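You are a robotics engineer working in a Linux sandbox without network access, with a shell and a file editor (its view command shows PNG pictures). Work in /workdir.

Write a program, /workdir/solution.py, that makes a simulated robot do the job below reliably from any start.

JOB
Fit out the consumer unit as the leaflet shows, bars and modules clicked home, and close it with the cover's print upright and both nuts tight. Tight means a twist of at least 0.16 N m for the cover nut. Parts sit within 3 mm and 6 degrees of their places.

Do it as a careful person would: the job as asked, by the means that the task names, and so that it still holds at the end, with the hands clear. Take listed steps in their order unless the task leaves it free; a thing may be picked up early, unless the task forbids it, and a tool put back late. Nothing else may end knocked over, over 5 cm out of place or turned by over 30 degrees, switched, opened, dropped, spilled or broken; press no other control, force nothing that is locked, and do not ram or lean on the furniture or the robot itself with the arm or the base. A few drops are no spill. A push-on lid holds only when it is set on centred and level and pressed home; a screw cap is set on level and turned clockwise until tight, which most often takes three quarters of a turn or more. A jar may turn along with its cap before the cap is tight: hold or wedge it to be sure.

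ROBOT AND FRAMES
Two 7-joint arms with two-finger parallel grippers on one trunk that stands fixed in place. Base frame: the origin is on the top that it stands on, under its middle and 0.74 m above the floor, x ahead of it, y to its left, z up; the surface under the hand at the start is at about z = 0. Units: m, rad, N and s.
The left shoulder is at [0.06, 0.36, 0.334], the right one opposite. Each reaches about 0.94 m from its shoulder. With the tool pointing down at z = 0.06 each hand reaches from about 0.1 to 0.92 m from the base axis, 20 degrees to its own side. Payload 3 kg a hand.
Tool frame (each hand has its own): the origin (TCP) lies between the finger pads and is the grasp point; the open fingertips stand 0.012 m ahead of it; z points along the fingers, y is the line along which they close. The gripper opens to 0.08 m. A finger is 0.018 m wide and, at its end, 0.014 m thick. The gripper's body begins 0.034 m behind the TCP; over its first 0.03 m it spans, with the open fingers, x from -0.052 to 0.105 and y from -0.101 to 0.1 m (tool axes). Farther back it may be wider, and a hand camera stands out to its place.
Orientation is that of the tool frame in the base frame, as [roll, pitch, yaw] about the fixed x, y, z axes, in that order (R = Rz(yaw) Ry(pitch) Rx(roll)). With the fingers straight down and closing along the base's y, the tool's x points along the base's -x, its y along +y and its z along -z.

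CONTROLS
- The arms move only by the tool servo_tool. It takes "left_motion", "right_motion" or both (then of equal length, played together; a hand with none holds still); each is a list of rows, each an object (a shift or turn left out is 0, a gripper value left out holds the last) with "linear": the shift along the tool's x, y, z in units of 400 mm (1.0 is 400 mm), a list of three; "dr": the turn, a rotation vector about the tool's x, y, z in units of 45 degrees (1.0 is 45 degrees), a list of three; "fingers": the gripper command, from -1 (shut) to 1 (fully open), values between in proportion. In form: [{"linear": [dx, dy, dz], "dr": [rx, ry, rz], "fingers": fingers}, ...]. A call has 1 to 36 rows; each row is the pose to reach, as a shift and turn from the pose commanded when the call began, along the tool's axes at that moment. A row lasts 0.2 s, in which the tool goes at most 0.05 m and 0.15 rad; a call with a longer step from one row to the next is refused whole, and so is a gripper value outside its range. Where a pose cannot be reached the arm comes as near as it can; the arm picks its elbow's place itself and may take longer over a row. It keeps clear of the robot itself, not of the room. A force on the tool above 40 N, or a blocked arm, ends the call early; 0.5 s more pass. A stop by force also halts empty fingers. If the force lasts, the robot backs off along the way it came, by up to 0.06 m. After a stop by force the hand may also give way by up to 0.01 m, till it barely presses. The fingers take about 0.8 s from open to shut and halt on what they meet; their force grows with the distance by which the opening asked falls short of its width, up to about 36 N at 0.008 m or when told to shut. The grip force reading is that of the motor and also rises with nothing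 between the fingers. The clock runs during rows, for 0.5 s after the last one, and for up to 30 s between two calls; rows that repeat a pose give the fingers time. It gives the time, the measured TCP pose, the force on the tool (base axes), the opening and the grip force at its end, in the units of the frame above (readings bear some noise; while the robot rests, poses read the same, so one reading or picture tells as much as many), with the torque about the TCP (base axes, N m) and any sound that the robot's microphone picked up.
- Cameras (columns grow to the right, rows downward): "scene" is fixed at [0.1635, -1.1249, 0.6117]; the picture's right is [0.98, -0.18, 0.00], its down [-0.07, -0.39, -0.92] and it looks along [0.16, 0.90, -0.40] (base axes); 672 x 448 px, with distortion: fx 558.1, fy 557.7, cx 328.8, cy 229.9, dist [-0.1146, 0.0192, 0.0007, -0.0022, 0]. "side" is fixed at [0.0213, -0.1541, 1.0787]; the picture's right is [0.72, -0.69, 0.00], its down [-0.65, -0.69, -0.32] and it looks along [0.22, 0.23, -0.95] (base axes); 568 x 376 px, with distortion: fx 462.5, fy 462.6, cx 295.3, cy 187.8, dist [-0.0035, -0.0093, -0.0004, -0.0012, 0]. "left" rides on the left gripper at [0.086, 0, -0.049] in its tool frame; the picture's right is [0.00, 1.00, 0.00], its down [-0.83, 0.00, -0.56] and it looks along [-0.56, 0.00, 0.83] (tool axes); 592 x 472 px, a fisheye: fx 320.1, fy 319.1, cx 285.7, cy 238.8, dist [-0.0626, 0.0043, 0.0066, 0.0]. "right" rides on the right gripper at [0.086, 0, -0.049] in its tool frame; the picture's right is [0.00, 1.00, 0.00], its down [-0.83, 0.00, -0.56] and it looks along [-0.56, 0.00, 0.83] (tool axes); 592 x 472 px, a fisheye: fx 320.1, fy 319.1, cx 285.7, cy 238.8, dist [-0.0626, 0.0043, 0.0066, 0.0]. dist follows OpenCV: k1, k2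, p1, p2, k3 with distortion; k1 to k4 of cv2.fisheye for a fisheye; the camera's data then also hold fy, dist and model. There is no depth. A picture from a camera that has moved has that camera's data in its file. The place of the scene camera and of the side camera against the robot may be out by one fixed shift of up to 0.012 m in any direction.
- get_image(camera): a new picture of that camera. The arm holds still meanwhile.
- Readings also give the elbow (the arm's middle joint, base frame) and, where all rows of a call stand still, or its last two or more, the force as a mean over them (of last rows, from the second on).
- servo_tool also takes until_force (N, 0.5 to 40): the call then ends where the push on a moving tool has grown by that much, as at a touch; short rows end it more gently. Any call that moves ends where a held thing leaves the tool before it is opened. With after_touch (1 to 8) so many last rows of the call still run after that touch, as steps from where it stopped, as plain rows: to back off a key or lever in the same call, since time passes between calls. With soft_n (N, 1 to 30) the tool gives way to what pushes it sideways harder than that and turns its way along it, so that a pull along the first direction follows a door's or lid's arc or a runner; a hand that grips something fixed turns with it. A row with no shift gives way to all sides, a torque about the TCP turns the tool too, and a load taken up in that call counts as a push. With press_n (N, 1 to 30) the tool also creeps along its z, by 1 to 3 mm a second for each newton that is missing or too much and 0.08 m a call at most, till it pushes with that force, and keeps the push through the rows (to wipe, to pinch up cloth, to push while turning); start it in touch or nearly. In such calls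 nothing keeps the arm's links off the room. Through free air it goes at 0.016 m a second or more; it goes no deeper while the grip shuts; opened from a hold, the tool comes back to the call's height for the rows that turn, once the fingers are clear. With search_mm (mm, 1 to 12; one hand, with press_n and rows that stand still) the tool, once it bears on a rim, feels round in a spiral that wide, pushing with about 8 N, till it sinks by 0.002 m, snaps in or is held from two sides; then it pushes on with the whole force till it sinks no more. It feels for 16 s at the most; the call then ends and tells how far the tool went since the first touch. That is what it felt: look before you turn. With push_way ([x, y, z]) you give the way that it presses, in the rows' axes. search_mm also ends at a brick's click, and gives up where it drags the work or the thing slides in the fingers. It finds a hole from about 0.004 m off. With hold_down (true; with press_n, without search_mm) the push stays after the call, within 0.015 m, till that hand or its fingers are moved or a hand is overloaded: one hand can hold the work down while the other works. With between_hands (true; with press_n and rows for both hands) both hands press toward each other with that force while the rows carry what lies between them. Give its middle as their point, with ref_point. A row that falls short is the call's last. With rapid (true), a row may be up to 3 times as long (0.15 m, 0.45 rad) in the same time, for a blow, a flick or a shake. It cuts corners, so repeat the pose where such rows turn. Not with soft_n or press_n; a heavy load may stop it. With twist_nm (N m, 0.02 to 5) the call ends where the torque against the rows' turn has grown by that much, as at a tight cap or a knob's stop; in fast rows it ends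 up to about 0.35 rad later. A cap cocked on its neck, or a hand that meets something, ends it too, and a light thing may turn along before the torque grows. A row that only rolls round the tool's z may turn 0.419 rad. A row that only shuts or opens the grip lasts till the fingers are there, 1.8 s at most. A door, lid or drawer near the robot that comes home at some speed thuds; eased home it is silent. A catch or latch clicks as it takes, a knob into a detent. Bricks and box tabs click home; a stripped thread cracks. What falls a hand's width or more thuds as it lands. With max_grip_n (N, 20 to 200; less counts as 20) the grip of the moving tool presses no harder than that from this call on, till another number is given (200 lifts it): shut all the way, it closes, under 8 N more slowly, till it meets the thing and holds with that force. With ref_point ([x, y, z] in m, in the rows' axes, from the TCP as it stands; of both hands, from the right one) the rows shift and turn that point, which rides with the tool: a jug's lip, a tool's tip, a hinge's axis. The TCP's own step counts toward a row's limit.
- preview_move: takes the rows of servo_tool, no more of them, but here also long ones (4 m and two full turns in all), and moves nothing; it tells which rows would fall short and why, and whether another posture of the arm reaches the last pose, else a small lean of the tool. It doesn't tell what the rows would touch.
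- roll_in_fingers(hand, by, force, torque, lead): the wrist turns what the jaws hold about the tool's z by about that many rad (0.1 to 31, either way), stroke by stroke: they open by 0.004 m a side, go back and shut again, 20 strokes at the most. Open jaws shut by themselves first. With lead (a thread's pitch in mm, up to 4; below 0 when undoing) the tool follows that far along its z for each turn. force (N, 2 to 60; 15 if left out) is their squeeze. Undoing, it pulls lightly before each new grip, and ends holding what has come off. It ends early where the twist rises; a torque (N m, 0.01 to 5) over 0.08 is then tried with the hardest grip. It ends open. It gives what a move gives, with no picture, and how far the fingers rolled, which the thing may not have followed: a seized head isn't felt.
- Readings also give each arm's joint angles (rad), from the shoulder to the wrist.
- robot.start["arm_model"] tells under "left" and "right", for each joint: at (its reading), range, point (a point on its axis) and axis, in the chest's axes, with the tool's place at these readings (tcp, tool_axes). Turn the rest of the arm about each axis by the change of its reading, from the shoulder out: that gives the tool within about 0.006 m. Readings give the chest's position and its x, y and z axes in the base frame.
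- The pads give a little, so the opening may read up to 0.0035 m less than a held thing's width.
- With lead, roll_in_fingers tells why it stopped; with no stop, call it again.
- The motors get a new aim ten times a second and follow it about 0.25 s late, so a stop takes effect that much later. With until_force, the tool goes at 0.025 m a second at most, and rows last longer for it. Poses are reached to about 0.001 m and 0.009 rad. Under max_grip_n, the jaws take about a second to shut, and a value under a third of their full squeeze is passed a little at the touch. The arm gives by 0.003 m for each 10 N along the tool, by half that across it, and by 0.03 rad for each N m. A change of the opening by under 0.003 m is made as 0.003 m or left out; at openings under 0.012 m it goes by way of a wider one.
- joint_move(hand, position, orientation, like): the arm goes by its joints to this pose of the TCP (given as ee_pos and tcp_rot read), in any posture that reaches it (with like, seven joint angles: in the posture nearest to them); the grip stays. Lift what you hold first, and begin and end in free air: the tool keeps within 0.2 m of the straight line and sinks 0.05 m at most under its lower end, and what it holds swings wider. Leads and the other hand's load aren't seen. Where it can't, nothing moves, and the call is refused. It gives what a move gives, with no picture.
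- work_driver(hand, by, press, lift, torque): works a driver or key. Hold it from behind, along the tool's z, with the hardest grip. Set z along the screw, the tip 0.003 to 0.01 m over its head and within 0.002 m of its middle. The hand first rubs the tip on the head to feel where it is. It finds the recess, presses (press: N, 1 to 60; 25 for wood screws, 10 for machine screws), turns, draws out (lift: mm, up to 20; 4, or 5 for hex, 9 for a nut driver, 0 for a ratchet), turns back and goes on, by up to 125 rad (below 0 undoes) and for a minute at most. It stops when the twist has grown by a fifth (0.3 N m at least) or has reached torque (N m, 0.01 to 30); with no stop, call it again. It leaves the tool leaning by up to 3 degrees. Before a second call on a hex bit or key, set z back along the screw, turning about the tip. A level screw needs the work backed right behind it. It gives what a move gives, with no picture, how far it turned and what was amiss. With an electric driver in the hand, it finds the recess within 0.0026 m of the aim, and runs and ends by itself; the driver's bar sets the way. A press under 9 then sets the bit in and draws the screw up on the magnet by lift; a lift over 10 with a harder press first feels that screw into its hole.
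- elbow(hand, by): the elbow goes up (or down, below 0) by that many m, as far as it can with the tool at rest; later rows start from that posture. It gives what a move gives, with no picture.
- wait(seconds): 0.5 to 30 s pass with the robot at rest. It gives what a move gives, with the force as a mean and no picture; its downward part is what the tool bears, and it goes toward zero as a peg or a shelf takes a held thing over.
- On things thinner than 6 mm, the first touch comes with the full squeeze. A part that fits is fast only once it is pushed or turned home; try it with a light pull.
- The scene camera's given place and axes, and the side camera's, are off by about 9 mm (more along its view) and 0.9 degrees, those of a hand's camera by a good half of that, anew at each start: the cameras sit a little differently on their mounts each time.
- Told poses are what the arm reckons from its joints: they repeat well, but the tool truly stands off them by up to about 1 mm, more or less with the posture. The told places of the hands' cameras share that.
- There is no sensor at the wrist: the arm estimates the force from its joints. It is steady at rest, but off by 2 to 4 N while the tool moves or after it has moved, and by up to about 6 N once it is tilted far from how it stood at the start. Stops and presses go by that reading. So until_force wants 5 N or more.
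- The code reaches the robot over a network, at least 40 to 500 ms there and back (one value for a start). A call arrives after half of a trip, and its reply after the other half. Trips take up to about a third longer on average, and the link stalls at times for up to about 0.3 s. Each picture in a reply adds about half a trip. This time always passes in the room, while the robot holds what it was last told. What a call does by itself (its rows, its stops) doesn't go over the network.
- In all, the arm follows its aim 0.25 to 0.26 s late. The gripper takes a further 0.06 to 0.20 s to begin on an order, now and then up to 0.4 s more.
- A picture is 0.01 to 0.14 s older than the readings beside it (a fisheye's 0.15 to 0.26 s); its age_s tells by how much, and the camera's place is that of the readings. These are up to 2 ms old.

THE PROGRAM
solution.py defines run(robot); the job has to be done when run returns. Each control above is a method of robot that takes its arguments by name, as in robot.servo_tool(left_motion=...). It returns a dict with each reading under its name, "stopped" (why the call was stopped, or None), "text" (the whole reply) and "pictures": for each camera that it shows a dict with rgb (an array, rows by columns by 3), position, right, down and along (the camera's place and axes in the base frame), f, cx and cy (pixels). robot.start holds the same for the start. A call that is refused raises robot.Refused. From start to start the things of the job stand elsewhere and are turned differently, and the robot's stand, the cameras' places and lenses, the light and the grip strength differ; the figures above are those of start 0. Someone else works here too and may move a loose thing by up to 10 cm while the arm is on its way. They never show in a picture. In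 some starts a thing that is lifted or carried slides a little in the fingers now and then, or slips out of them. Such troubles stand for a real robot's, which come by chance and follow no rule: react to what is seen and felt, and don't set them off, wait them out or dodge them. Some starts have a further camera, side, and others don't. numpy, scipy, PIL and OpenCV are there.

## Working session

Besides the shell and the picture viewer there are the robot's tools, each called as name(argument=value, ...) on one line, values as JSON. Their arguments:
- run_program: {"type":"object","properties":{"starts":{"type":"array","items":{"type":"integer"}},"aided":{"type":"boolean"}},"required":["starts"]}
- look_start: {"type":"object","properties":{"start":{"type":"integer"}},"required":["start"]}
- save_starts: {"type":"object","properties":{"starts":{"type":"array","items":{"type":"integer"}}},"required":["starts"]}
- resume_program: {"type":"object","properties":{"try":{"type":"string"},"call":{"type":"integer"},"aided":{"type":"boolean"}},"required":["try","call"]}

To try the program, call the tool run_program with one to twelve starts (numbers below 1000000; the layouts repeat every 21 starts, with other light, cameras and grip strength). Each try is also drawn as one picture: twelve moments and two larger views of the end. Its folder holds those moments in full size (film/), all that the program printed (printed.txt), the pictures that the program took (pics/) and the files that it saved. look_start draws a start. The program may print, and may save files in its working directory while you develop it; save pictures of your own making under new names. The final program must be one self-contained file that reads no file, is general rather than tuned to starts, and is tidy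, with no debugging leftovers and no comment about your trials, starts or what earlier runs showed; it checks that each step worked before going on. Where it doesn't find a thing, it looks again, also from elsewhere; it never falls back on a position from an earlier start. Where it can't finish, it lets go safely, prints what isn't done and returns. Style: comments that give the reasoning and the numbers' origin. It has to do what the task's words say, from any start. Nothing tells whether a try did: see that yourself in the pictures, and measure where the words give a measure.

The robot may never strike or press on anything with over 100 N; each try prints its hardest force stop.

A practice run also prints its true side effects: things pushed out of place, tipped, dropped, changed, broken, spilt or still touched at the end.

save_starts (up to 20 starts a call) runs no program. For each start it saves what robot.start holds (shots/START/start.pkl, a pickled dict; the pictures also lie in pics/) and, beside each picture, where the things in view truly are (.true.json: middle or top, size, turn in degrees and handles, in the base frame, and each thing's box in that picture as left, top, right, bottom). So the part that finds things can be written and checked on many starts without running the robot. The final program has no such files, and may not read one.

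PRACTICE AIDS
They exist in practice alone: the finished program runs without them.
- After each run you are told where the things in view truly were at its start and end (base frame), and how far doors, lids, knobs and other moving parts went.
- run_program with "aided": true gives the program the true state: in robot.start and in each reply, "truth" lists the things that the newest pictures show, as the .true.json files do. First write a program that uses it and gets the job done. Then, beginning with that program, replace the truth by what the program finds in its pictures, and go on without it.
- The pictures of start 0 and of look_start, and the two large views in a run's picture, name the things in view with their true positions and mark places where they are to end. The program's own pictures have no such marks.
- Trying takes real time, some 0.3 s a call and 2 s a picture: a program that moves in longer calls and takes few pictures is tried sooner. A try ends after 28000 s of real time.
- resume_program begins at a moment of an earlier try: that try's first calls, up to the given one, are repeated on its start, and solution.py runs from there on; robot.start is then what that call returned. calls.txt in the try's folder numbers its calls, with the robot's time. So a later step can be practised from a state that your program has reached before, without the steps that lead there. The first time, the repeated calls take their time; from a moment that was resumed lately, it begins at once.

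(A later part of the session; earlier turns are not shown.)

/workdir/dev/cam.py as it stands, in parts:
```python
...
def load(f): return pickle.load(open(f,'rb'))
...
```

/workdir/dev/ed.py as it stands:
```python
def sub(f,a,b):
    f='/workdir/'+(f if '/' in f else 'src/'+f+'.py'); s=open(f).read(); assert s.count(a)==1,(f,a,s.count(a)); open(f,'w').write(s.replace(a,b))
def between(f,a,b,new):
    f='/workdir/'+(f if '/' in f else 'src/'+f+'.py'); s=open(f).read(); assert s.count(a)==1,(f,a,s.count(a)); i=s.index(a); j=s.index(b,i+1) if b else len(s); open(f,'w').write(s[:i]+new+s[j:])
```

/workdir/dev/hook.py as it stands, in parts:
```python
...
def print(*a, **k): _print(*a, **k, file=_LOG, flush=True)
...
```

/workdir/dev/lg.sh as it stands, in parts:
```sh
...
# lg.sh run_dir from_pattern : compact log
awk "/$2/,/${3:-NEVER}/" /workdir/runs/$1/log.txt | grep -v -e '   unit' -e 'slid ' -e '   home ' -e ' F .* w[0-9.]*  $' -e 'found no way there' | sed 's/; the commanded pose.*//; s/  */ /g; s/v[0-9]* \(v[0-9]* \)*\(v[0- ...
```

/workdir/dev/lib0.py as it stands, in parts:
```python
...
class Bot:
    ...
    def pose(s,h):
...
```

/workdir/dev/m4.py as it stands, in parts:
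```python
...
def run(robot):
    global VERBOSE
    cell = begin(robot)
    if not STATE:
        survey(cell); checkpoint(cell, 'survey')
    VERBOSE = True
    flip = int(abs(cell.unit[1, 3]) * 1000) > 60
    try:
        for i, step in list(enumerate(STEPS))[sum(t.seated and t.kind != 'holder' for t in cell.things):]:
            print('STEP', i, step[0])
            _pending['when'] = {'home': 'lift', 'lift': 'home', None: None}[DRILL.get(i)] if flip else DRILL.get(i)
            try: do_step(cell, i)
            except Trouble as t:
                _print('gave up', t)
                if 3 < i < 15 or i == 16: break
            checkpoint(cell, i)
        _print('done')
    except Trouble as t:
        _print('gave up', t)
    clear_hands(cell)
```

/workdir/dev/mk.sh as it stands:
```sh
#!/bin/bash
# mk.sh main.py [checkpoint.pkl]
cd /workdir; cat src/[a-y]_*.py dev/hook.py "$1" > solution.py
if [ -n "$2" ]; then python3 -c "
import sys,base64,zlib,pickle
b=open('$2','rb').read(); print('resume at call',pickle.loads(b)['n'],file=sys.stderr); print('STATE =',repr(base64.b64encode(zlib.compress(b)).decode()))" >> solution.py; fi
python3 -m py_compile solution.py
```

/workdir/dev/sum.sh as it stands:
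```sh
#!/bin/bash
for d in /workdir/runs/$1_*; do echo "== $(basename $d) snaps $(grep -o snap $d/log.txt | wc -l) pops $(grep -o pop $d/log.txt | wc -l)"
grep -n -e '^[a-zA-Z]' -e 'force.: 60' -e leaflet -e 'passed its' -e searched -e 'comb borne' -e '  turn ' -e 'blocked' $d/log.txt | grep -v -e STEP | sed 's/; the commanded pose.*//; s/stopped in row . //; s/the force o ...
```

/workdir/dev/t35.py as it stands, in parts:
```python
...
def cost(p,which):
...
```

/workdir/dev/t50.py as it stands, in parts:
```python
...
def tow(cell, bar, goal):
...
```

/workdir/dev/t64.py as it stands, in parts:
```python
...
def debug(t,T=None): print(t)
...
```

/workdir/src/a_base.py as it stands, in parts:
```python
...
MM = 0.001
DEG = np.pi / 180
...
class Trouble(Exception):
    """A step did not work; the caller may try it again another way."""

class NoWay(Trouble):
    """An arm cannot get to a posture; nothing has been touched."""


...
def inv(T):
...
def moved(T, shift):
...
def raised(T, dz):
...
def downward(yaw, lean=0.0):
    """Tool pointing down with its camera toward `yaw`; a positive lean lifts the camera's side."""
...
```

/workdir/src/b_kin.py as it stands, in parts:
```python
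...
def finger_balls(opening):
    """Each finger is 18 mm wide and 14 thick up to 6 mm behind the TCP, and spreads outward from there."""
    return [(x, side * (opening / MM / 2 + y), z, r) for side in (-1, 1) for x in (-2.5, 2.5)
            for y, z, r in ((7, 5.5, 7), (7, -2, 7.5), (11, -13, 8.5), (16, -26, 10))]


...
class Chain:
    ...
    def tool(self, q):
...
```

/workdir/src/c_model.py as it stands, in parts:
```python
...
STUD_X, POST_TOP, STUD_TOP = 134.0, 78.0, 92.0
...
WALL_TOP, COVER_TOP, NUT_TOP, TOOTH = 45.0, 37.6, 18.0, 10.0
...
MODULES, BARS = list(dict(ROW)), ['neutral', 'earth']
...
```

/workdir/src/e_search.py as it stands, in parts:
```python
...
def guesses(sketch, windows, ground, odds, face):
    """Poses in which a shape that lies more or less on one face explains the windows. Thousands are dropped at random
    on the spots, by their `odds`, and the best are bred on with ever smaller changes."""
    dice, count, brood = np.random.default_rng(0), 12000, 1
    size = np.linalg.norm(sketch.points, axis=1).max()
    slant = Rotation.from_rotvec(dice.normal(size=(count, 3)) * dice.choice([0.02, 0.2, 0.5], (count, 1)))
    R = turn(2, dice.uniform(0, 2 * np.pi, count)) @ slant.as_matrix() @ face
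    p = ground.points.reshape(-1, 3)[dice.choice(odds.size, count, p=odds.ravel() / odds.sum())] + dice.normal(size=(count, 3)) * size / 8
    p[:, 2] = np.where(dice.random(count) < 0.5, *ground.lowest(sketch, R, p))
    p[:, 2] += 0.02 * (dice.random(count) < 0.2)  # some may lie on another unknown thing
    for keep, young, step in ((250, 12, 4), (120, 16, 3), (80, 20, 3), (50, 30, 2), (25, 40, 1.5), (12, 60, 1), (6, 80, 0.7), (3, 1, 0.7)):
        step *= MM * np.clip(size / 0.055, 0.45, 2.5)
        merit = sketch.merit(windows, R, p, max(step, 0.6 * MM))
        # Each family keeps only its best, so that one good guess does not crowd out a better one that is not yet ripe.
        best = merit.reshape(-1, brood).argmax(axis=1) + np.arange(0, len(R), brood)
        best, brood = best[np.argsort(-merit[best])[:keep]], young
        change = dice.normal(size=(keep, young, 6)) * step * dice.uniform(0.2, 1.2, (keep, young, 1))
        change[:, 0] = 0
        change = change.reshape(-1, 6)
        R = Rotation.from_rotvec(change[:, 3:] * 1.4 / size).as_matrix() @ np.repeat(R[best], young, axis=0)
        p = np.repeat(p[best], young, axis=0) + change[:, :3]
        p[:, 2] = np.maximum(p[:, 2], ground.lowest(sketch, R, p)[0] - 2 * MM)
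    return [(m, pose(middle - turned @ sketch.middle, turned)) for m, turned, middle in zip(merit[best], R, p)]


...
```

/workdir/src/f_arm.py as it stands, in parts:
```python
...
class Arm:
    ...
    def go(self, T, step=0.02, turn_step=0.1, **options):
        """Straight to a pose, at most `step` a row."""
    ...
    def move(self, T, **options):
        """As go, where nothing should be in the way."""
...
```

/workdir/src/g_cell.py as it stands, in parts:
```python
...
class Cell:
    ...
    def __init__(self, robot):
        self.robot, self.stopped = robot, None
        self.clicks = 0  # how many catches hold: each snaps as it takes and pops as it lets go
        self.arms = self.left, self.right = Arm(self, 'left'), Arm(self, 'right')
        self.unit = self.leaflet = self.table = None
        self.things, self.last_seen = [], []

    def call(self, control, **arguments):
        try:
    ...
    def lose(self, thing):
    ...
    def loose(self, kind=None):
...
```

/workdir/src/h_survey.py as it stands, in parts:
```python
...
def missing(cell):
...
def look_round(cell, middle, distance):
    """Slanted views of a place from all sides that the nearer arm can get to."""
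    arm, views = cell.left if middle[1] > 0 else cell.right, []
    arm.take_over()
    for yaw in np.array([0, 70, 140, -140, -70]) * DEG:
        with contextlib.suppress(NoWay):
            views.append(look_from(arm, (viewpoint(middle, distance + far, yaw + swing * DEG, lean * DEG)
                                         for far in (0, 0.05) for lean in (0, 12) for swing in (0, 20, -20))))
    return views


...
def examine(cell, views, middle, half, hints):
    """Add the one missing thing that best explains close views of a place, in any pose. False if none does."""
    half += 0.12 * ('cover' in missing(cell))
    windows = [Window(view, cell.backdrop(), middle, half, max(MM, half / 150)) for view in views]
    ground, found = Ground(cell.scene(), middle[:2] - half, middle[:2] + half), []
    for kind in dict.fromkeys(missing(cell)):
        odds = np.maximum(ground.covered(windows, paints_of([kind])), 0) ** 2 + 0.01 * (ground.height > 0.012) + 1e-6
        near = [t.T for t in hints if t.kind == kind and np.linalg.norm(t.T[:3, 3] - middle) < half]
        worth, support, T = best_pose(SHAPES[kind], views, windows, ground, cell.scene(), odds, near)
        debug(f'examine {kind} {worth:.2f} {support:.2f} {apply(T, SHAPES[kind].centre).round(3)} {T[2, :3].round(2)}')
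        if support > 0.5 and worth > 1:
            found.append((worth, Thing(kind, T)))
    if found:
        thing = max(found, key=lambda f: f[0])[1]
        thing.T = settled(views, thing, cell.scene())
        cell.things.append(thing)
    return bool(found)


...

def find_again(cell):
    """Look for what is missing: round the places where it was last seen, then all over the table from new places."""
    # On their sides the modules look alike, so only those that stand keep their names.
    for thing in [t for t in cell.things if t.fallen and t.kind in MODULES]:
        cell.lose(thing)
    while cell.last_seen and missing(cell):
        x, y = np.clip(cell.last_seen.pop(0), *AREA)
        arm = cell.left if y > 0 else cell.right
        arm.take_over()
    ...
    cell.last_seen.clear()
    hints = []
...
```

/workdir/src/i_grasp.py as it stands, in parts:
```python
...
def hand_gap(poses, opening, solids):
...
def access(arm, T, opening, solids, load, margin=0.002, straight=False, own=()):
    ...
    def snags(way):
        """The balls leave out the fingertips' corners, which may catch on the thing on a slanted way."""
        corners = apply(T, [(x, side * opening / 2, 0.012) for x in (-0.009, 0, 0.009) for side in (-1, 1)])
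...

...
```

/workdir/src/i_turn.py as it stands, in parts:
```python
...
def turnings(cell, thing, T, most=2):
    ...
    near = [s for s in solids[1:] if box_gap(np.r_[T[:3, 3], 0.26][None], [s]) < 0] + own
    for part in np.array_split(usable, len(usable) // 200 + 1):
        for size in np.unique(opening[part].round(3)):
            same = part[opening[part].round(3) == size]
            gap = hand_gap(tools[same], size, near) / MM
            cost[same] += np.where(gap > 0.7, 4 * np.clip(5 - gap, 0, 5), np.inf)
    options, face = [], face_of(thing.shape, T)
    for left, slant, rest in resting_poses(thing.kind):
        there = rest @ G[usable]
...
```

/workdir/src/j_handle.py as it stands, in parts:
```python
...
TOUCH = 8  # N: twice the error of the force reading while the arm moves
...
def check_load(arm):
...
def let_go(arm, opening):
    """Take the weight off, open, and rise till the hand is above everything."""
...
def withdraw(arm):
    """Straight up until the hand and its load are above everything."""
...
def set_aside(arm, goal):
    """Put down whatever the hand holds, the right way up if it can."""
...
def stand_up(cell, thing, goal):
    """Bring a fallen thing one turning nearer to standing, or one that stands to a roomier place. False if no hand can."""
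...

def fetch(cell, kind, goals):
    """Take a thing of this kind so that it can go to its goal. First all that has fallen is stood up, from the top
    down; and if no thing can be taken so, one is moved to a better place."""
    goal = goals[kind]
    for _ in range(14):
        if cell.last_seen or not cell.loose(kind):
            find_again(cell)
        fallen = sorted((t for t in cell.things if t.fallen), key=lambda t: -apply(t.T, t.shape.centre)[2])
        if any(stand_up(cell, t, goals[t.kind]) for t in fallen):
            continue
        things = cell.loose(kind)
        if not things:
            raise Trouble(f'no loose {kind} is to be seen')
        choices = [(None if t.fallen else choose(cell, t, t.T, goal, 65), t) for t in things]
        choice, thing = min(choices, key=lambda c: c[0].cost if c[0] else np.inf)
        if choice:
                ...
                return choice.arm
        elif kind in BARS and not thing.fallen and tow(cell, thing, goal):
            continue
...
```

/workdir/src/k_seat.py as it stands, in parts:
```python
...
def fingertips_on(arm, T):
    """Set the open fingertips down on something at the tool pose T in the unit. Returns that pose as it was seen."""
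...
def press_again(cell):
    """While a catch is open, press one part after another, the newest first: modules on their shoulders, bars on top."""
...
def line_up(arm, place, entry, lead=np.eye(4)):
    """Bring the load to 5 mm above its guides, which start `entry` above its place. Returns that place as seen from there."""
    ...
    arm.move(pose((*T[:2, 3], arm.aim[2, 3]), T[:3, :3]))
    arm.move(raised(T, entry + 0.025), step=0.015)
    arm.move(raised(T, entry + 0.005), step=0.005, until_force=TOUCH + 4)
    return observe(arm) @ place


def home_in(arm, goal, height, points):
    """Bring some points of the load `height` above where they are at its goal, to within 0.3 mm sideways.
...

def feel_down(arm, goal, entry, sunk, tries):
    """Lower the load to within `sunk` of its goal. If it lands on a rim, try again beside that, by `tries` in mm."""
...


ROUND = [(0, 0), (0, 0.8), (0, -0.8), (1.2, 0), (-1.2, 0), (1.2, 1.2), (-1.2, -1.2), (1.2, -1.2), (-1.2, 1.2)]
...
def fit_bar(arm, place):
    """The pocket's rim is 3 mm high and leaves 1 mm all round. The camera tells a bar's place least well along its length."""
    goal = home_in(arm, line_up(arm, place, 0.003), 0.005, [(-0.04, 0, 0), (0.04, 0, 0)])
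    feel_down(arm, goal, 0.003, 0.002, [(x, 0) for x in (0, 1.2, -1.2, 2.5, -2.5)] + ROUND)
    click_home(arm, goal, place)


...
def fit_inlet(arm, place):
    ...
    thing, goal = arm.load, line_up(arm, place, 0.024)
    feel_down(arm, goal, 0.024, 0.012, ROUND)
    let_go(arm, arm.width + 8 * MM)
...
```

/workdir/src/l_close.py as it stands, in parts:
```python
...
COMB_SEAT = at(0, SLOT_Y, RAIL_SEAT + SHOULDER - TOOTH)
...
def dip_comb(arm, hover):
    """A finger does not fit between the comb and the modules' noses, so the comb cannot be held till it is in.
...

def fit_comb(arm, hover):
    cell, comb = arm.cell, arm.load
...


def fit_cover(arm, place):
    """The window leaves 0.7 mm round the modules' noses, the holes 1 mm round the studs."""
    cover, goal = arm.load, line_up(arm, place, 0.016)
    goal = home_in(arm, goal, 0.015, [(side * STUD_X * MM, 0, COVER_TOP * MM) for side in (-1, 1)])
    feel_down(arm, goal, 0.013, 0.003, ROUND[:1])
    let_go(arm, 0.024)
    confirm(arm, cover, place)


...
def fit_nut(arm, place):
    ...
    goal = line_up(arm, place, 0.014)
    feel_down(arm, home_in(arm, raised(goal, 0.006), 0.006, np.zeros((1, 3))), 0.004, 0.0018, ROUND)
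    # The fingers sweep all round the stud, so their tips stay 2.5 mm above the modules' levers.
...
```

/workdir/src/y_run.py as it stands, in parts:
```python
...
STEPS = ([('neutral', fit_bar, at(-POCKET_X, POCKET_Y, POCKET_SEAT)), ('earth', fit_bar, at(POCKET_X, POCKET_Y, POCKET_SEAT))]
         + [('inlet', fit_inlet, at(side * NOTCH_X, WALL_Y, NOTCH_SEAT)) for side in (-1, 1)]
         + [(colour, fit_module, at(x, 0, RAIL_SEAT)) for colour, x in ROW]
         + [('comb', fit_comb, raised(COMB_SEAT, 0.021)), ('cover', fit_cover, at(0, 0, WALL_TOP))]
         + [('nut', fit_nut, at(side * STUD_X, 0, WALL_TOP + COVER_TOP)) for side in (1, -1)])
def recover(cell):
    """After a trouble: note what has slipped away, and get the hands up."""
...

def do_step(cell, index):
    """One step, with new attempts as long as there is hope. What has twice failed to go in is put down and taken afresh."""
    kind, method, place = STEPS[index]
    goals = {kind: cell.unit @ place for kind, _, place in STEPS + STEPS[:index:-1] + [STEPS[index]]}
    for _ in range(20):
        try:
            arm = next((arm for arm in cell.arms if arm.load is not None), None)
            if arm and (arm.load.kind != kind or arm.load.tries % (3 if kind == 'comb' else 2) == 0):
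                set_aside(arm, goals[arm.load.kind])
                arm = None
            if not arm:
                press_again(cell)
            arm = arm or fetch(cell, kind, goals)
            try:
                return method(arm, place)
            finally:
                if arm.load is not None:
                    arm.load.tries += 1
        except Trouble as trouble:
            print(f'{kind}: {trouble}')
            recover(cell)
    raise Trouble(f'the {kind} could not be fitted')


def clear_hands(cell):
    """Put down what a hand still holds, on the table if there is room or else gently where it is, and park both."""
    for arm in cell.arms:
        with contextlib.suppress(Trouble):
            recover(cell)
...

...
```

```bash
cd /workdir; cp -r src /tmp/src_046; export OMP_NUM_THREADS=1 OPENBLAS_NUM_THREADS=1; cat dev/t50.py; (timeout 560 python3 dev/t50.py > /tmp/t50_before.txt 2>&1 &) ; sleep 8; cat > /tmp/e.py <<'E'
exec(open('/workdir/dev/ed.py').read())
sub('a_base','''class NoWay(Trouble):''','''class Hopeless(Exception):
    """Trying again has been of no use."""


class NoWay(Trouble):''')
sub('b_kin','''    return [(x, side * (opening / MM / 2 + y), z, r) for side in (-1, 1) for x in (-2.5, 2.5)
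            for y, z, r in ((7, 5.5, 7), (7, -2, 7.5), (11, -13, 8.5), (16, -26, 10))]
''','''    return [(edge * x, side * (opening / MM / 2 + y), z, r) for side in (-1, 1) for edge in (-1, 1)
            for x, y, z, r in ((7.5, 12.5, 10.5, 1.5), (2.5, 7, 5.5, 7), (2.5, 7, -2, 7.5), (2.5, 11, -13, 8.5), (2.5, 16, -26, 10))]
''')
sub('i_grasp',"The balls leave out the fingertips' corners,","The balls leave out the fingertips' inner corners,")
sub('i_turn','''    for part in np.array_split(usable, len(usable) // 200 + 1):
        for size in np.unique(opening[part].round(3)):
            same = part[opening[part].round(3) == size]
            gap = hand_gap(tools[same], size, near) / MM
            cost[same] += np.where(gap > 0.7, 4 * np.clip(5 - gap, 0, 5), np.inf)
''','''    for part in np.array_split(usable, len(usable) // 200 + 1):
        for same in [part[width[part].round(3) == size] for size in np.unique(width[part].round(3))]:
            sizes = opening[same[0]] - np.array([0, 0.008])  # in a tight place the jaws come less wide
            gaps = np.array([hand_gap(tools[same], size, near) for size in sizes]) / MM
            gap, opening[same] = gaps.max(axis=0), sizes[(gaps[1] > gaps[0]) * (gaps[0] < 2) * 1]
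            cost[same] += np.where(gap > 0.7, 4 * np.clip(5 - gap, 0, 5), np.inf)
''')
sub('k_seat','''    arm.move(raised(T, entry + 0.025), step=0.015)
    arm.move(raised(T, entry + 0.005), step=0.005, until_force=TOUCH + 4)
''','''    arm.move(raised(T, entry + 0.025), step=0.005, until_force=2 * TOUCH)
    arm.move(raised(T, entry + 0.005), step=0.005, until_force=TOUCH + 4)
''')
between('k_seat','def feel_down(','ROUND = ','''def feel_down(arm, goal, entry, sunk, tries, points=None):
    """Lower the load to within `sunk` of its goal. If it lands on a rim, try again beside that, by `tries` in mm.
    Where there is little play, `points` are those of the load that must come down exactly."""
    for dx, dy in tries:
        aim = moved(goal, arm.cell.unit[:3, :3] @ (dx * MM, dy * MM, 0))
        if points:
            aim = home_in(arm, aim, entry + 0.002, points)
        else:
            arm.move(raised(aim, entry + 0.002) @ inv(arm.held), step=0.004)
        T = aim @ inv(arm.held)
        arm.go(raised(T, -0.001), step=0.002, until_force=TOUCH - 2)
        check_load(arm)
        debug(f'touch {dx} {dy}', inv(goal) @ arm.tool @ arm.held)
        if arm.tool[2, 3] - T[2, 3] < sunk:
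            return
        arm.move(pose((*arm.aim[:2, 3], T[2, 3] + entry + 0.002), T[:3, :3]), step=0.004)
    raise Trouble(f'the {arm.load.kind} does not go in')


''')
sub('k_seat','''    goal = home_in(arm, line_up(arm, place, 0.003), 0.005, [(-0.04, 0, 0), (0.04, 0, 0)])
    feel_down(arm, goal, 0.003, 0.002, [(x, 0) for x in (0, 1.2, -1.2, 2.5, -2.5)] + ROUND)
''','''    goal, along = line_up(arm, place, 0.003), [(x, 0) for x in (0, 1.3, -1.3, 2.6, -2.6, 4, -4)]
    feel_down(arm, goal, 0.003, 0.002, along + ROUND[1:3], [(-0.04, 0, 0), (0.04, 0, 0)])
''')
sub('k_seat','''    feel_down(arm, goal, 0.024, 0.012, ROUND)''','''    feel_down(arm, goal, 0.024, 0.012, ROUND, [(-0.014, 0, 0), (0.014, 0, 0)])''')
sub('l_close','''    goal = home_in(arm, goal, 0.015, [(side * STUD_X * MM, 0, COVER_TOP * MM) for side in (-1, 1)])
    feel_down(arm, goal, 0.013, 0.003, ROUND[:1])
''','''    feel_down(arm, goal, 0.013, 0.003, ROUND[:1], [(side * STUD_X * MM, 0, COVER_TOP * MM) for side in (-1, 1)])
''')
sub('l_close','''    feel_down(arm, home_in(arm, raised(goal, 0.006), 0.006, np.zeros((1, 3))), 0.004, 0.0018, ROUND)''','''    feel_down(arm, raised(goal, 0.006), 0.004, 0.0018, ROUND, [(0, 0, 0)])''')
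between('l_close','def fit_comb(','def fit_cover(','''def press_comb(arm, comb):
    """The fingertips tell by their height whether the comb is down; if it is not, they work it in."""
    cell = arm.cell
    comb.T = cell.unit @ COMB_SEAT
    T = fingertips_on(arm, COMB_SEAT @ pose((0, 0.003, 0.033), downward(90 * DEG)))
    debug('touch', inv(T) @ arm.tool)
    if arm.tool[2, 3] > T[2, 3] + 2 * MM:
        arm.go(arm.aim, press_n=12, search_mm=3)
        debug('searched', inv(T) @ arm.tool)
    comb.seated = abs(arm.tool[2, 3] - T[2, 3]) < 2 * MM
    arm.go(arm.tool)
    withdraw(arm)
    if not comb.seated:
        cell.lose(comb)
        raise Trouble('the comb is not down in its slots')


def fit_comb(arm, hover):
    comb = arm.load
    dip_comb(arm, hover)
    let_go(arm, 0.013)
    press_comb(arm, comb)


def comb_at_slots(cell):
    """The comb, if it has fallen so that its teeth are at their slots."""
    for comb in cell.loose('comb'):
        T = inv(cell.unit @ COMB_SEAT) @ comb.T
        if T[2, 2] > 0.85 and np.abs(T[:2, 3]).max() < 8 * MM:
            return comb
    return None


''')
# finder
sub('e_search','dice, count, brood = np.random.default_rng(0), 12000, 1','dice, count, brood = np.random.default_rng(), 12000, 1')
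sub('h_survey','''    for yaw in np.array([0, 70, 140, -140, -70]) * DEG:''','''    for yaw in (np.arange(0, 360, 72) + np.random.uniform(-36, 36)) * DEG:  # a second round gives new views''')
sub('h_survey','''        near = [t.T for t in hints if t.kind == kind and np.linalg.norm(t.T[:3, 3] - middle) < half]
''','''        near = [T for T in [t.T for t in hints if t.kind == kind] + [cell.goals[kind]] if np.linalg.norm(T[:3, 3] - middle) < half]
''')
sub('h_survey','''        if support > 0.5 and worth > 1:''','''        if support > 0.5 and worth > (0.8 if support > 0.88 else 1):  # grey on grey shows only by its edges''')
sub('h_survey','''def find_again(cell):''','''def search_table(cell):''')
s=open('/workdir/src/h_survey.py').read()+'''

def find_again(cell, kind):
    """Search till all things of a kind are known, since one that is lost may lie where the next is to go."""
    for _ in range(4):
        if cell.last_seen or kind in missing(cell):
            search_table(cell)
    if not cell.loose(kind):
        raise Hopeless(f'no loose {kind} is to be seen')
'''
open('/workdir/src/h_survey.py','w').write(s)
sub('g_cell','''        self.things, self.last_seen = [], []
''','''        self.things, self.last_seen = [], []
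        self.goals = {}  # where the next thing of each kind is to go
''')
sub('j_handle','def fetch(cell, kind, goals):','def fetch(cell, kind):')
sub('j_handle','''    goal = goals[kind]
    for _ in range(14):
        if cell.last_seen or not cell.loose(kind):
            find_again(cell)
''','''    goal = cell.goals[kind]
    for _ in range(14):
        find_again(cell, kind)
''')
sub('j_handle','stand_up(cell, t, goals[t.kind])','stand_up(cell, t, cell.goals[t.kind])')
sub('j_handle','''        if not things:
            raise Trouble(f'no loose {kind} is to be seen')
''','')
between('y_run','def do_step(','def clear_hands(','''def do_step(cell, index):
    """One step, with new attempts as long as there is hope. What has twice failed to go in is put down and taken afresh."""
    kind, method, place = STEPS[index]
    cell.goals = {kind: cell.unit @ place for kind, _, place in STEPS + STEPS[:index:-1] + [STEPS[index]]}
    for attempt in range(20):
        try:
            arm = next((arm for arm in cell.arms if arm.load is not None), None)
            if arm and (arm.load.kind != kind or arm.load.tries % (3 if kind == 'comb' else 2) == 0):
                set_aside(arm, cell.goals[arm.load.kind])
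                arm = None
            if not arm:
                find_again(cell, kind)
                press_again(cell)
                if attempt % 2 and comb_at_slots(cell):
                    return press_comb(cell.arms[attempt // 2 % 2], comb_at_slots(cell))
                arm = fetch(cell, kind)
            try:
                return method(arm, place)
            finally:
                if arm.load is not None:
                    arm.load.tries += 1
        except Trouble as trouble:
            print(f'{kind}: {trouble}')
            recover(cell)
    raise Hopeless(f'the {kind} could not be fitted')


''')
sub('y_run','''    except Trouble as trouble:
        print(f'Stopped''','''    except (Trouble, Hopeless) as trouble:
        print(f'Stopped''')
E
python3 /tmp/e.py; sed -i 's/except Trouble as t:/except (Trouble, Hopeless) as t:/' dev/m2.py dev/m4.py; cat dev/m4.py; grep -n "def between" -A8 dev/ed.py; grep -n "^ROUND" -B3 src/k_seat.py
```

```text
# dry run of the fetch planning over layouts
exec(open("dev/rv.py").read())
def pick(choice, thing):
    a=choice.arm; a.load,a.held,a.width=thing,choice.grasp.held,choice.grasp.width; line.append(f'{thing.kind[:3]}:{a.side[0]}{choice.cost:.0f}'); return True
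def put_down(arm, spot):
    arm.load.T=spot; arm.load=None; line.append(f'->({spot[0,3]:.2f},{spot[1,3]:.2f},{yaw_of(spot)/DEG:.0f})')
def tow(cell, bar, goal):
    pl=next(glide_plans(cell,bar,goal),None)
    if not pl: raise Trouble('no tow')
    bar.T=pl[-1][-1]; line.append(f'[tow {len(pl[-1])}]')
for s in map(int,sys.argv[1:]):
    L=LAY[s]; uy=[t for t in L if 'comb' in t['name']][0]['centre'][1]+0.27; U=flat(0.36,uy,-np.pi/2)
    c=fake_cell(U); c.things=[Thing(k,T) for k,T in truth_parts(L)]; c.things+=[Thing('holder',t.T) for t in c.things if t.kind=='comb']
    ps=[(0.477,uy-0.377),(0.585,uy-0.357)]; c.things+=[Thing('nut',flat(*p,0)) for p in ps]
    c.leaflet=flat(0.503,uy-0.015,(-1)**s*0.087)@LEANING; c.note_table(); line=[]; t0=time.time()
    c.things+=[]
    for i,(k,m,p) in enumerate(STEPS):
        goals = {kind: c.unit @ place for kind, _, place in STEPS + STEPS[:i:-1] + [STEPS[i]]}
        if not c.loose(k): line.append(k+'?'); continue
        try: a=fetch(c,k,goals); t=a.load; a.load=None
        except Trouble as e: line.append(f'FAIL {e}'); t=c.loose(k)[0]
        t.T=U@(COMB_SEAT if k=='comb' else p); t.seated=True
    print(s,' '.join(line),round(time.time()-t0),'s',flush=True)
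# recovery drill: each listed step's thing is let fall once, after the lift or above its place
DRILL = {0: 'home', 1: 'lift', 2: 'home', 3: 'lift', 7: 'home', 12: 'home', 15: 'home', 16: 'lift', 17: 'home', 18: 'lift'}
_carry = carry; _pending = {}
def _drop(arm):
    print('   DRILL drop', arm.load.kind, _fmt(arm.tool)); arm.grip(arm.width + 0.012); arm.grip(SHUT); check_load(arm)
def carry(arm, goals):
    when = _pending.pop('when', None) if np.linalg.norm((goals[0] - arm.cell.unit)[:2, 3]) < 0.15 and goals[0][2, 3] > 0.01 else None
    if when == 'lift': _drop(arm)
    r = _carry(arm, goals)
    if when == 'home': _drop(arm)
    return r
def run(robot):
    global VERBOSE
    cell = begin(robot)
    if not STATE:
        survey(cell); checkpoint(cell, 'survey')
    VERBOSE = True
    flip = int(abs(cell.unit[1, 3]) * 1000) > 60
    try:
        for i, step in list(enumerate(STEPS))[sum(t.seated and t.kind != 'holder' for t in cell.things):]:
            print('STEP', i, step[0])
            _pending['when'] = {'home': 'lift', 'lift': 'home', None: None}[DRILL.get(i)] if flip else DRILL.get(i)
            try: do_step(cell, i)
            except (Trouble, Hopeless) as t:
                _print('gave up', t)
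                if 3 < i < 15 or i == 16: break
            checkpoint(cell, i)
        _print('done')
    except (Trouble, Hopeless) as t:
        _print('gave up', t)
    clear_hands(cell)
3:def between(f,a,b,new):
4-    f='/workdir/'+(f if '/' in f else 'src/'+f+'.py'); s=open(f).read(); assert s.count(a)==1,(f,a,s.count(a)); i=s.index(a); j=s.index(b,i+1) if b else len(s); open(f,'w').write(s[:i]+new+s[j:])
104-    raise Trouble(f'the {arm.load.kind} does not go in')
105-
106-
107:ROUND = [(0, 0), (0, 0.8), (0, -0.8), (1.2, 0), (-1.2, 0), (1.2, 1.2), (-1.2, -1.2), (1.2, -1.2), (-1.2, 1.2)]
```

```bash
cd /workdir; export OMP_NUM_THREADS=1 OPENBLAS_NUM_THREADS=1; cat > /tmp/e.py <<'E'
exec(open('/workdir/dev/ed.py').read())
sub('h_survey','''            search_table(cell)
''','''            search_table(cell)
        if any(t.fallen for t in cell.things):  # this may hide or be the missing one
            return
''')
sub('j_handle','''c[0].cost if c[0] else np.inf)''','''c[0].cost if c[0] else np.inf, default=(None, None))''')
sub('j_handle','''elif kind in BARS and not thing.fallen and''','''elif thing and kind in BARS and not thing.fallen and''')
sub('dev/t50.py','        goals = {kind','        c.goals = {kind')
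sub('dev/t50.py','fetch(c,k,goals)','fetch(c,k)')
sub('dev/t50.py','def tow(','def find_again(c,k): pass\ndef tow(')
E
python3 /tmp/e.py; (timeout 560 python3 dev/t50.py 0 1 2 3 4 5 6 7 8 9 > /tmp/a.txt 2>&1 &) ; timeout 560 python3 dev/t50.py 10 11 12 13 14 15 16 17 18 19 > /tmp/b.txt 2>&1; sleep 20; cat /tmp/a.txt /tmp/b.txt | sed -E 's/ [a-z]{3}:[lr][12]?[0-9]\b//g; s/->\([^)]*\)/>/g'
```

```text
0 [tow 10] neu:r42 > [tow 10] ear:l53 > blu:r47 > gre:r48 > blank? 51 s
1 neu:r34 [tow 13] > inl:r39 > pur:r71 > blu:r72 > > blank? 39 s
2 neu:l50 [tow 7] > pur:r47 > blu:r74 > gre:r40 > > blank? 43 s
3 [tow 16] ear:r53 > inl:r37 > blu:l37 > gre:r41 > blank? 44 s
4 [tow 10] > inl:l30 > pur:r79 > blu:l40 > blu:r57 > bla:l41 > gre:r37 bla:r42 blank? 54 s
5 ear:r44 > inl:l32 > pur:r47 > blu:l35 > blu:r42 > blu:r33 bla:l35 > gre:r36 > gre:r51 gre:r48 > gre:r51 blank? 98 s
6 [tow 16] neu:l34 > [tow 13] ear:r50 > inl:r41 pur:l36 blu:l41 > gre:l36 > blank? 83 s
7 [tow 7] ear:r311 > ear:r32 > ear:l32 inl:l31 pur:l60 > blu:l34 > bla:l34 > gre:r57 > blank? 78 s
10 [tow 10] neu:r31 > [tow 16] > inl:l42 > pur:l30 gre:r51 blank? 41 s
11 neu:r45 [tow 10] ear:r42 > pur:l64 > blu:r42 > bla:r57 > blank? 40 s
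12 [tow 10] neu:l50 > [tow 7] ear:l225 > ear:r32 pur:l41 bla:l31 gre:r46 > blank? 65 s
13 neu:r60 ear:l62 blu:r78 > gre:r35 > gre:r60 > blank? 35 s
14 neu:r54 [tow 4] ear:r50 > pur:r46 > blu:r31 > bla:l45 > gre:r30 > > blank? 61 s
15 neu:r35 [tow 10] ear:l55 > pur:l46 > blu:r77 > gre:l32 gre:r43 blank? 66 s
16 neu:r34 [tow 10] > inl:l39 > > blu:l39 > gre:r40 > blank? 53 s
17 neu:r51 [tow 10] ear:r55 > > > bla:l33 > gre:l32 > blank? 50 s
18 neu:r32 [tow 7] > pur:l42 > blu:r75 > gre:r55 > blank? 47 s
19 [tow 7] ear:r54 > > blu:l35 > > gre:r41 > blank? 51 s
```

```bash
cd /workdir; pkill -f t50.py; dev/mk.sh dev/m2.py
```

```text
(no output)
```

run_program(starts=[31,32,33,34], aided=true)

```text
start 31: the program ran to its end; ended at 2021 s after 950 calls; force stops 0; side effects: none; picture: runs/047_start31/film.png
truly, at the start (base frame, m): cable inlet middle [0.164, 0.101, 0.012], turned -59.0 degrees; cable inlet middle [0.216, 0.039, 0.012], turned -79.0 degrees; comb busbar middle [0.485, -0.22, 0.015], turned -90.0 degrees; consumer unit cover middle [0.381, 0.398, 0.028], turned -90.0 degrees; neutral bar middle [0.178, 0.227, 0.011], turned -122.0 degrees; earth bar middle [0.261, 0.371, 0.011], turned -97.0 degrees; red main switch middle [0.382, -0.303, 0.037], turned -86.0 degrees; yellow trip switch middle [0.378, -0.172, 0.037], turned -85.0 degrees; purple marked breaker middle [0.153, -0.196, 0.037], turned -69.0 degrees; blue marked breaker middle [0.21, -0.111, 0.037], turned -75.0 degrees; blue marked breaker middle [0.269, -0.299, 0.037], turned -110.0 degrees; black marked breaker middle [0.268, -0.161, 0.037], turned -88.0 degrees; green marked breaker middle [0.285, -0.419, 0.037], turned -55.0 degrees; green marked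 breaker middle [0.27, -0.233, 0.037], turned -74.0 degrees; stair timer module middle [0.38, -0.248, 0.035], turned -81.0 degrees; blank module middle [0.401, -0.356, 0.033], turned -89.0 degrees
truly, at the end (base frame, m): cable inlet middle [0.272, -0.01, 0.033], turned -90.0 degrees; cable inlet middle [0.272, 0.11, 0.033], turned -90.0 degrees; comb busbar middle [0.324, 0.05, 0.067], turned 90.0 degrees; consumer unit cover middle [0.36, 0.05, 0.073], turned -90.0 degrees; neutral bar middle [0.422, 0.11, 0.036], turned -90.0 degrees; earth bar middle [0.422, -0.01, 0.036], turned -90.0 degrees; red main switch middle [0.36, 0.149, 0.059], turned -90.0 degrees; yellow trip switch middle [0.36, 0.113, 0.059], turned -90.0 degrees; purple marked breaker middle [0.36, 0.086, 0.059], turned -90.0 degrees; blue marked breaker middle [0.36, 0.068, 0.059], turned -90.0 degrees; blue marked breaker middle [0.36, 0.05, 0.059], turned -90.0 degrees; black marked breaker middle [0.36, 0.032, 0.059], turned -90.0 degrees; green marked breaker middle [0.36, -0.004, 0.059], turned -90.0 degrees; green marked breaker middle [0.36, 0.014, 0.059], turned -90.0 degrees; stair timer module middle [0.36, -0.022, 0.057], turned -90.0 degrees; blank module middle [0.36, -0.058, 0.055], turned -90.0 degrees
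done

start 32: the program ran to its end; ended at 2020 s after 1048 calls; force stops 0; side effects: none; picture: runs/047_start32/film.png
truly, at the start (base frame, m): cable inlet middle [0.203, -0.007, 0.012], turned -65.0 degrees; cable inlet middle [0.177, -0.071, 0.012], turned -70.0 degrees; comb busbar middle [0.485, -0.27, 0.015], turned -90.0 degrees; consumer unit cover middle [0.415, 0.379, 0.028], turned -88.0 degrees; neutral bar middle [0.154, 0.222, 0.011], turned -64.0 degrees; earth bar middle [0.178, 0.391, 0.011], turned -62.0 degrees; red main switch middle [0.394, -0.348, 0.037], turned -84.0 degrees; yellow trip switch middle [0.417, -0.206, 0.037], turned -113.0 degrees; purple marked breaker middle [0.242, -0.345, 0.037], turned -96.0 degrees; blue marked breaker middle [0.174, -0.155, 0.037], turned -51.0 degrees; blue marked breaker middle [0.268, -0.402, 0.037], turned -83.0 degrees; black marked breaker middle [0.223, -0.304, 0.037], turned -89.0 degrees; green marked breaker middle [0.388, -0.497, 0.037], turned -94.0 degrees; green marked breaker middle [0.288, -0.221, 0.037], turned -117.0 degrees; stair timer module middle [0.38, -0.296, 0.035], turned -87.0 degrees; blank module middle [0.374, -0.401, 0.033], turned -92.0 degrees
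truly, at the end (base frame, m): cable inlet middle [0.272, 0.06, 0.033], turned -90.0 degrees; cable inlet middle [0.272, -0.06, 0.033], turned -90.0 degrees; comb busbar middle [0.324, -0.001, 0.067], turned 90.0 degrees; consumer unit cover middle [0.361, 0.0, 0.073], turned -90.0 degrees; neutral bar middle [0.422, 0.06, 0.036], turned -90.0 degrees; earth bar middle [0.422, -0.06, 0.036], turned -90.0 degrees; red main switch middle [0.36, 0.099, 0.059], turned -90.0 degrees; yellow trip switch middle [0.36, 0.063, 0.059], turned -90.0 degrees; purple marked breaker middle [0.36, 0.036, 0.059], turned -90.0 degrees; blue marked breaker middle [0.36, 0.018, 0.059], turned -90.0 degrees; blue marked breaker middle [0.36, 0.0, 0.059], turned -90.0 degrees; black marked breaker middle [0.36, -0.018, 0.059], turned -90.0 degrees; green marked breaker middle [0.36, -0.036, 0.059], turned -90.0 degrees; green marked breaker middle [0.36, -0.054, 0.059], turned -90.0 degrees; stair timer module middle [0.36, -0.072, 0.057], turned -90.0 degrees; blank module middle [0.36, -0.108, 0.055], turned -90.0 degrees
done

start 33: the program ran to its end; ended at 2029 s after 909 calls; force stops 0; side effects: none; picture: runs/047_start33/film.png
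truly, at the start (base frame, m): cable inlet middle [0.227, 0.107, 0.012], turned -86.0 degrees; cable inlet middle [0.188, 0.078, 0.012], turned -63.0 degrees; comb busbar middle [0.485, -0.17, 0.015], turned -90.0 degrees; consumer unit cover middle [0.392, 0.427, 0.028], turned -95.0 degrees; neutral bar middle [0.262, 0.378, 0.011], turned -84.0 degrees; earth bar middle [0.176, 0.402, 0.011], turned -96.0 degrees; red main switch middle [0.379, -0.242, 0.037], turned -78.0 degrees; yellow trip switch middle [0.4, -0.1, 0.037], turned -84.0 degrees; purple marked breaker middle [0.156, -0.212, 0.037], turned -74.0 degrees; blue marked breaker middle [0.256, -0.08, 0.037], turned -108.0 degrees; blue marked breaker middle [0.275, -0.292, 0.037], turned -107.0 degrees; black marked breaker middle [0.153, -0.141, 0.037], turned -74.0 degrees; green marked breaker middle [0.259, -0.358, 0.037], turned -71.0 degrees; green marked breaker middle [0.261, -0.151, 0.037], turned -82.0 degrees; stair timer module middle [0.394, -0.182, 0.035], turned -92.0 degrees; blank module middle [0.388, -0.304, 0.033], turned -86.0 degrees
truly, at the end (base frame, m): cable inlet middle [0.271, 0.16, 0.033], turned -90.0 degrees; cable inlet middle [0.271, 0.04, 0.033], turned -90.0 degrees; comb busbar middle [0.323, 0.099, 0.067], turned -90.0 degrees; consumer unit cover middle [0.361, 0.099, 0.073], turned -90.0 degrees; neutral bar middle [0.422, 0.16, 0.036], turned 90.0 degrees; earth bar middle [0.422, 0.04, 0.036], turned 90.0 degrees; red main switch middle [0.36, 0.199, 0.059], turned -90.0 degrees; yellow trip switch middle [0.36, 0.163, 0.059], turned -90.0 degrees; purple marked breaker middle [0.36, 0.136, 0.059], turned -90.0 degrees; blue marked breaker middle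 [0.36, 0.118, 0.059], turned -90.0 degrees; blue marked breaker middle [0.36, 0.1, 0.059], turned -90.0 degrees; black marked breaker middle [0.36, 0.082, 0.059], turned -90.0 degrees; green marked breaker middle [0.36, 0.046, 0.059], turned -90.0 degrees; green marked breaker middle [0.36, 0.064, 0.059], turned -90.0 degrees; stair timer module middle [0.36, 0.028, 0.057], turned -90.0 degrees; blank module middle [0.36, -0.008, 0.055], turned -90.0 degrees
done

start 34: the program ran to its end; ended at 1969 s after 931 calls; force stops 0; side effects: none; picture: runs/047_start34/film.png
truly, at the start (base frame, m): cable inlet middle [0.208, 0.078, 0.012], turned -117.0 degrees; cable inlet middle [0.214, 0.147, 0.012], turned -125.0 degrees; comb busbar middle [0.485, -0.17, 0.015], turned -90.0 degrees; consumer unit cover middle [0.419, 0.482, 0.028], turned -100.0 degrees; neutral bar middle [0.201, 0.257, 0.011], turned -96.0 degrees; earth bar middle [0.257, 0.476, 0.011], turned -91.0 degrees; red main switch middle [0.387, -0.25, 0.037], turned -90.0 degrees; yellow trip switch middle [0.407, -0.095, 0.037], turned -106.0 degrees; purple marked breaker middle [0.234, -0.236, 0.037], turned -89.0 degrees; blue marked breaker middle [0.254, -0.104, 0.037], turned -70.0 degrees; blue marked breaker middle [0.202, -0.289, 0.037], turned -84.0 degrees; black marked breaker middle [0.263, -0.191, 0.037], turned -90.0 degrees; green marked breaker middle [0.329, -0.399, 0.037], turned -106.0 degrees; green marked breaker middle [0.155, -0.057, 0.037], turned -119.0 degrees; stair timer module middle [0.379, -0.168, 0.035], turned -95.0 degrees; blank module middle [0.323, -0.311, 0.033], turned -82.0 degrees
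truly, at the end (base frame, m): cable inlet middle [0.271, 0.16, 0.033], turned -90.0 degrees; cable inlet middle [0.272, 0.04, 0.033], turned -90.0 degrees; comb busbar middle [0.324, 0.099, 0.067], turned 90.0 degrees; consumer unit cover middle [0.36, 0.101, 0.073], turned -90.0 degrees; neutral bar middle [0.422, 0.16, 0.036], turned 90.0 degrees; earth bar middle [0.422, 0.04, 0.036], turned 90.0 degrees; red main switch middle [0.36, 0.199, 0.059], turned -90.0 degrees; yellow trip switch middle [0.36, 0.163, 0.059], turned -90.0 degrees; purple marked breaker middle [0.36, 0.136, 0.059], turned -90.0 degrees; blue marked breaker middle [0.36, 0.118, 0.059], turned -90.0 degrees; blue marked breaker middle [0.36, 0.1, 0.059], turned -90.0 degrees; black marked breaker middle [0.36, 0.082, 0.059], turned -90.0 degrees; green marked breaker middle [0.36, 0.046, 0.059], turned -90.0 degrees; green marked breaker middle [0.36, 0.064, 0.059], turned -90.0 degrees; stair timer module middle [0.36, 0.028, 0.057], turned -90.0 degrees; blank module middle [0.36, -0.008, 0.055], turned -90.0 degrees
done
```

```bash
cd /workdir; dev/sum.sh 047 130 | grep -v -e leaflet -e 'force.: 60' -e 'comb borne'; for d in runs/047_*; do grep '  touch [-0-9]' $d/log.txt | awk '$2!=0||$3!=0' | awk '!($2==2.5&&$3==0)' | awk 'NF>8{printf "(%s,%s|%s,%s,%s) ", $2,$3,$4,$5,$6}'; echo; done
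```

```text
== 047_start31 snaps 13 pops 0
339:cover: the cover does not go in
350:cover: the left hand did not get where it was sent
== 047_start32 snaps 13 pops 0
7:neutral: the fingers did not close on the neutral as they should
62:earth: the earth does not sit in the fingers as it should
68:earth: the earth does not sit in the fingers as it should
== 047_start33 snaps 14 pops 1
== 047_start34 snaps 13 pops 0
233:orange: (right hand): the held thing left the tool
308:cover: the fingers did not close on the cover as they should

(1.3,0|-0.2,0.0,1.6) (0,0.8|-0.9,-0.6,5.7) (0,-0.8|-0.5,-1.7,-0.8) 

(0,0.8|-0.1,-0.8,5.8) (0,-0.8|-1.4,-0.1,-0.2) 
```

```bash
cd /workdir; f(){ sed -n "$2p" runs/$1/log.txt | sed 's/  */ /g; s/; the commanded pose.*//' | cut -c1-150; echo; }; f 047_start31 322,368; f 047_start32 50,82; f 047_start34 302,316
```

```text
STEP 16 cover
 choice left cost 14 q [-0.1 -0.1 -0. 2.8 -0. 0.5 -1.7] [440.9 397.5 52.2] yaw 90.1 tilt 0.1 
 v81 sight cover 0.88 1.3 5.1 0.3 -2 -0 31
 v82 held cover 0.07 0.0 -0.0 -0.0 0 -0 0
 slid cover 0.77 2.6 0.2 8.7 -4 -4 1
 unit 0.94 0.9 0.1 0.3 -2 -1 -2
 v83 held cover 0.87 -0.0 0.1 -0.2 0 0 0
 slid cover 0.87 0.1 0.0 -0.4 -1 -0 -1
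 unit 0.97 1.1 0.5 0.1 -0 -1 -3
 home -0.6 0.1 -0.0 -4 4 -2
 home -0.4 -0.3 -0.3 4 -5 -4
 home 0.7 -0.2 1.4 -7 0 3
 home -0.3 0.1 0.2 -3 0 1
 home -0.7 -0.2 -0.1 0 2 0
 home 0.4 0.2 0.5 -2 1 1
 [1338] servo l 420.5 46.7 118.7 F 0 2 3 w11.8 touch
 touch 0 0 0.6 0.3 14.0 -10 0 1
cover: the cover does not go in
 v84 held cover 0.55 -0.1 -0.1 -0.3 1 -1 1
 slid cover 0.72 0.4 -0.2 -2.2 2 4 -1
 unit 0.95 0.9 -0.0 0.3 -2 -1 -2
 v85 held cover 0.82 0.1 0.1 0.1 0 -4 1
 slid cover 0.89 0.4 -0.3 1.5 6 -11 -3
 unit 0.96 0.9 0.3 -0.0 -0 -1 -3
 home -0.8 -0.6 1.6 -8 -1 -4
 [1365] servo l 419.9 46.5 119.9 F -1 1 5 w11.8 
 home 0.6 0.1 2.3 -6 1 3
 [1367] servo l 420.2 46.8 118.7 F -1 1 6 w11.8 
cover: the left hand did not get where it was sent
 [1383] servo l 410.4 447.4 60.6 F 0 -1 -2 w11.8 touch
 choice left cost 14 q [-0.3 -0.2 0. 2.8 0. 0.5 -1.8] [410. 450.2 52.1] yaw 90.2 tilt 0.0 
 v86 sight cover 0.90 2.8 -0.2 0.6 -2 -1 2
 v87 held cover 0.70 0.0 -0.1 -0.2 1 -0 0
 slid cover 0.77 2.8 -0.2 -0.5 4 -2 -2
 unit 0.97 0.6 -0.1 0.4 -2 -1 -1
 v88 held cover 0.81 0.0 -0.0 -0.2 1 -0 0
 slid cover 0.87 2.3 0.0 -0.3 0 -2 -1
 unit 0.97 1.2 0.3 0.2 -2 -1 -2
 home -0.3 0.0 -0.4 -0 2 -2
 [1427] servo l 419.8 49.2 98.2 F -1 0 -1 w11.8 touch
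 touch 0 0 0.2 -0.2 1.0 -0 2 -2
 v89 unit 1.00 1.2 0.4 -0.1 -0 -0 -3
 placed 0.82 1.3 0.1 0.4 -2 -2 -0
== checkpoint 16 after call 826 clock 1432 cpu 214
STEP 17 nut
 choice right cost 11 q [ 0.1 0.3 0. 2.3 -0. 0.5 -0.1] [ 576.2 -288.2 22.4] yaw -164.0 tilt 0.0 
 v90 sight nut 0.94 -0.3 0.7 -0.0 -0 0 157

 v42 sight earth 0.95 0.1 1.4 0.0 0 -0 -0
 tow left [195.9 365.8 36.9] yaw -166.5 tilt 50.0 -> [231.6 250.4 37. ] yaw 178.5 tilt 50.0 
 [397] servo l 195.7 365.8 36.7 F 1 -1 -2 w0.0 touch
 choice right cost 38 q [ 1.1 0.5 0.2 2. 0. 0.4 -0.6] [221.1 279.6 18.4] yaw -76.2 tilt 15.0 
 v43 sight earth 0.98 -27.6 -0.2 0.1 0 -0 52
 choice right cost 61 q [ 0.8 0.7 0.5 2. 0. 0.1 -0.7] [214.4 306.4 19.5] yaw -73.2 tilt 30.0 
 v44 sight earth 0.98 0.1 -0.0 0.0 0 -0 -1
 v45 held earth 0.42 0.0 0.1 -0.0 0 0 1
 slid earth 1.00 -0.5 0.2 -0.6 0 5 1
 unit 0.98 0.3 0.1 0.1 -1 -0 -2
 v46 held earth 0.00 0.0 0.0 0.0 0 -0 0
 slid earth 0.00 0.0 0.0 0.0 0 -0 0
earth: the earth does not sit in the fingers as it should
 v47 held earth 1.00 -0.0 -0.1 0.0 -0 0 -0
 slid earth 1.00 -0.1 -0.1 0.0 0 -1 -0
 unit 0.99 0.4 0.2 0.1 -1 -1 -2
 v48 held earth 0.00 0.0 0.0 0.0 -0 0 -0
 slid earth 0.00 0.0 0.0 0.0 -0 0 -0
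earth: the earth does not sit in the fingers as it should
 [485] servo r 200.1 199.8 19.2 F -2 -1 5 w13.3 touch
 choice right cost 16 q [ 1.2 0.4 0.1 2.1 -0.1 0.6 -0.2] [200. 200. 16.5] yaw -89.9 tilt 0.0 
 v49 sight earth 0.98 -0.5 0.4 -0.0 0 0 3
 v50 held earth 0.88 -0.1 0.3 -0.1 0 0 -0
 slid earth 0.91 -0.7 0.4 0.5 0 -11 -0
 unit 0.98 0.3 -0.1 0.3 0 -0 0
 v51 held earth 0.84 -0.1 -0.0 -0.1 0 0 0
 slid earth 0.89 -0.3 -0.0 0.2 0 -12 1
 unit 0.85 0.2 -0.4 0.4 -0 1 -1
 home -0.2 0.5 0.2 -1 4 -1
 home -0.0 -0.4 -0.1 -3 -5 -1
 home -0.3 -0.1 0.5 -1 4 -1
 [528] servo r 422.4 -59.3 43.0 F -1 3 3 w13.3 touch
 touch 0 0 -0.3 0.2 1.4 -1 4 -1

== checkpoint 15 after call 742 clock 1261 cpu 163
STEP 16 cover
 choice left cost 16 q [-0.3 0. 0. 2.6 0. 0.5 -2. ] [478.5 470.9 52.4] yaw 79.7 tilt 0.1 
 v85 sight cover 0.93 1.1 -0.2 0.2 -2 1 -0
 [1284] servo l 477.7 469.7 68.1 F 0 0 1 w30.4 touch
 [1285] servo l 477.9 469.8 68.0 F -2 -3 11 w30.4 
cover: the fingers did not close on the cover as they should
 v86 v87 v88 suspects 0.64 [0.44 0.46 0.01] 0.63 [0.57 0.41 0.01] 0.63 [0.44 0.36 0.01] 0.62 [0.47 0.57 0.01] 
 v89 v90 v91 v92 v93 examine cover 2.15 0.99 [0.505 0.478 0.028] [-0. -0. 1.] 
 choice left cost 18 q [-0.3 -0. -0. 2.7 -0. 0.5 -2.1] [446.6 490.3 52.2] yaw 78.6 tilt 0.0 
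 v94 sight cover 0.96 0.5 0.3 0.0 1 1 -1
 v95 held cover 0.69 -0.1 0.2 -0.2 -2 0 0
 slid cover 0.68 1.7 0.3 -0.5 -1 -1 -0
 unit 0.88 -0.3 0.1 -0.1 -0 0 -1
 v96 held cover 0.69 -0.1 0.0 -0.1 -1 -0 -0
```

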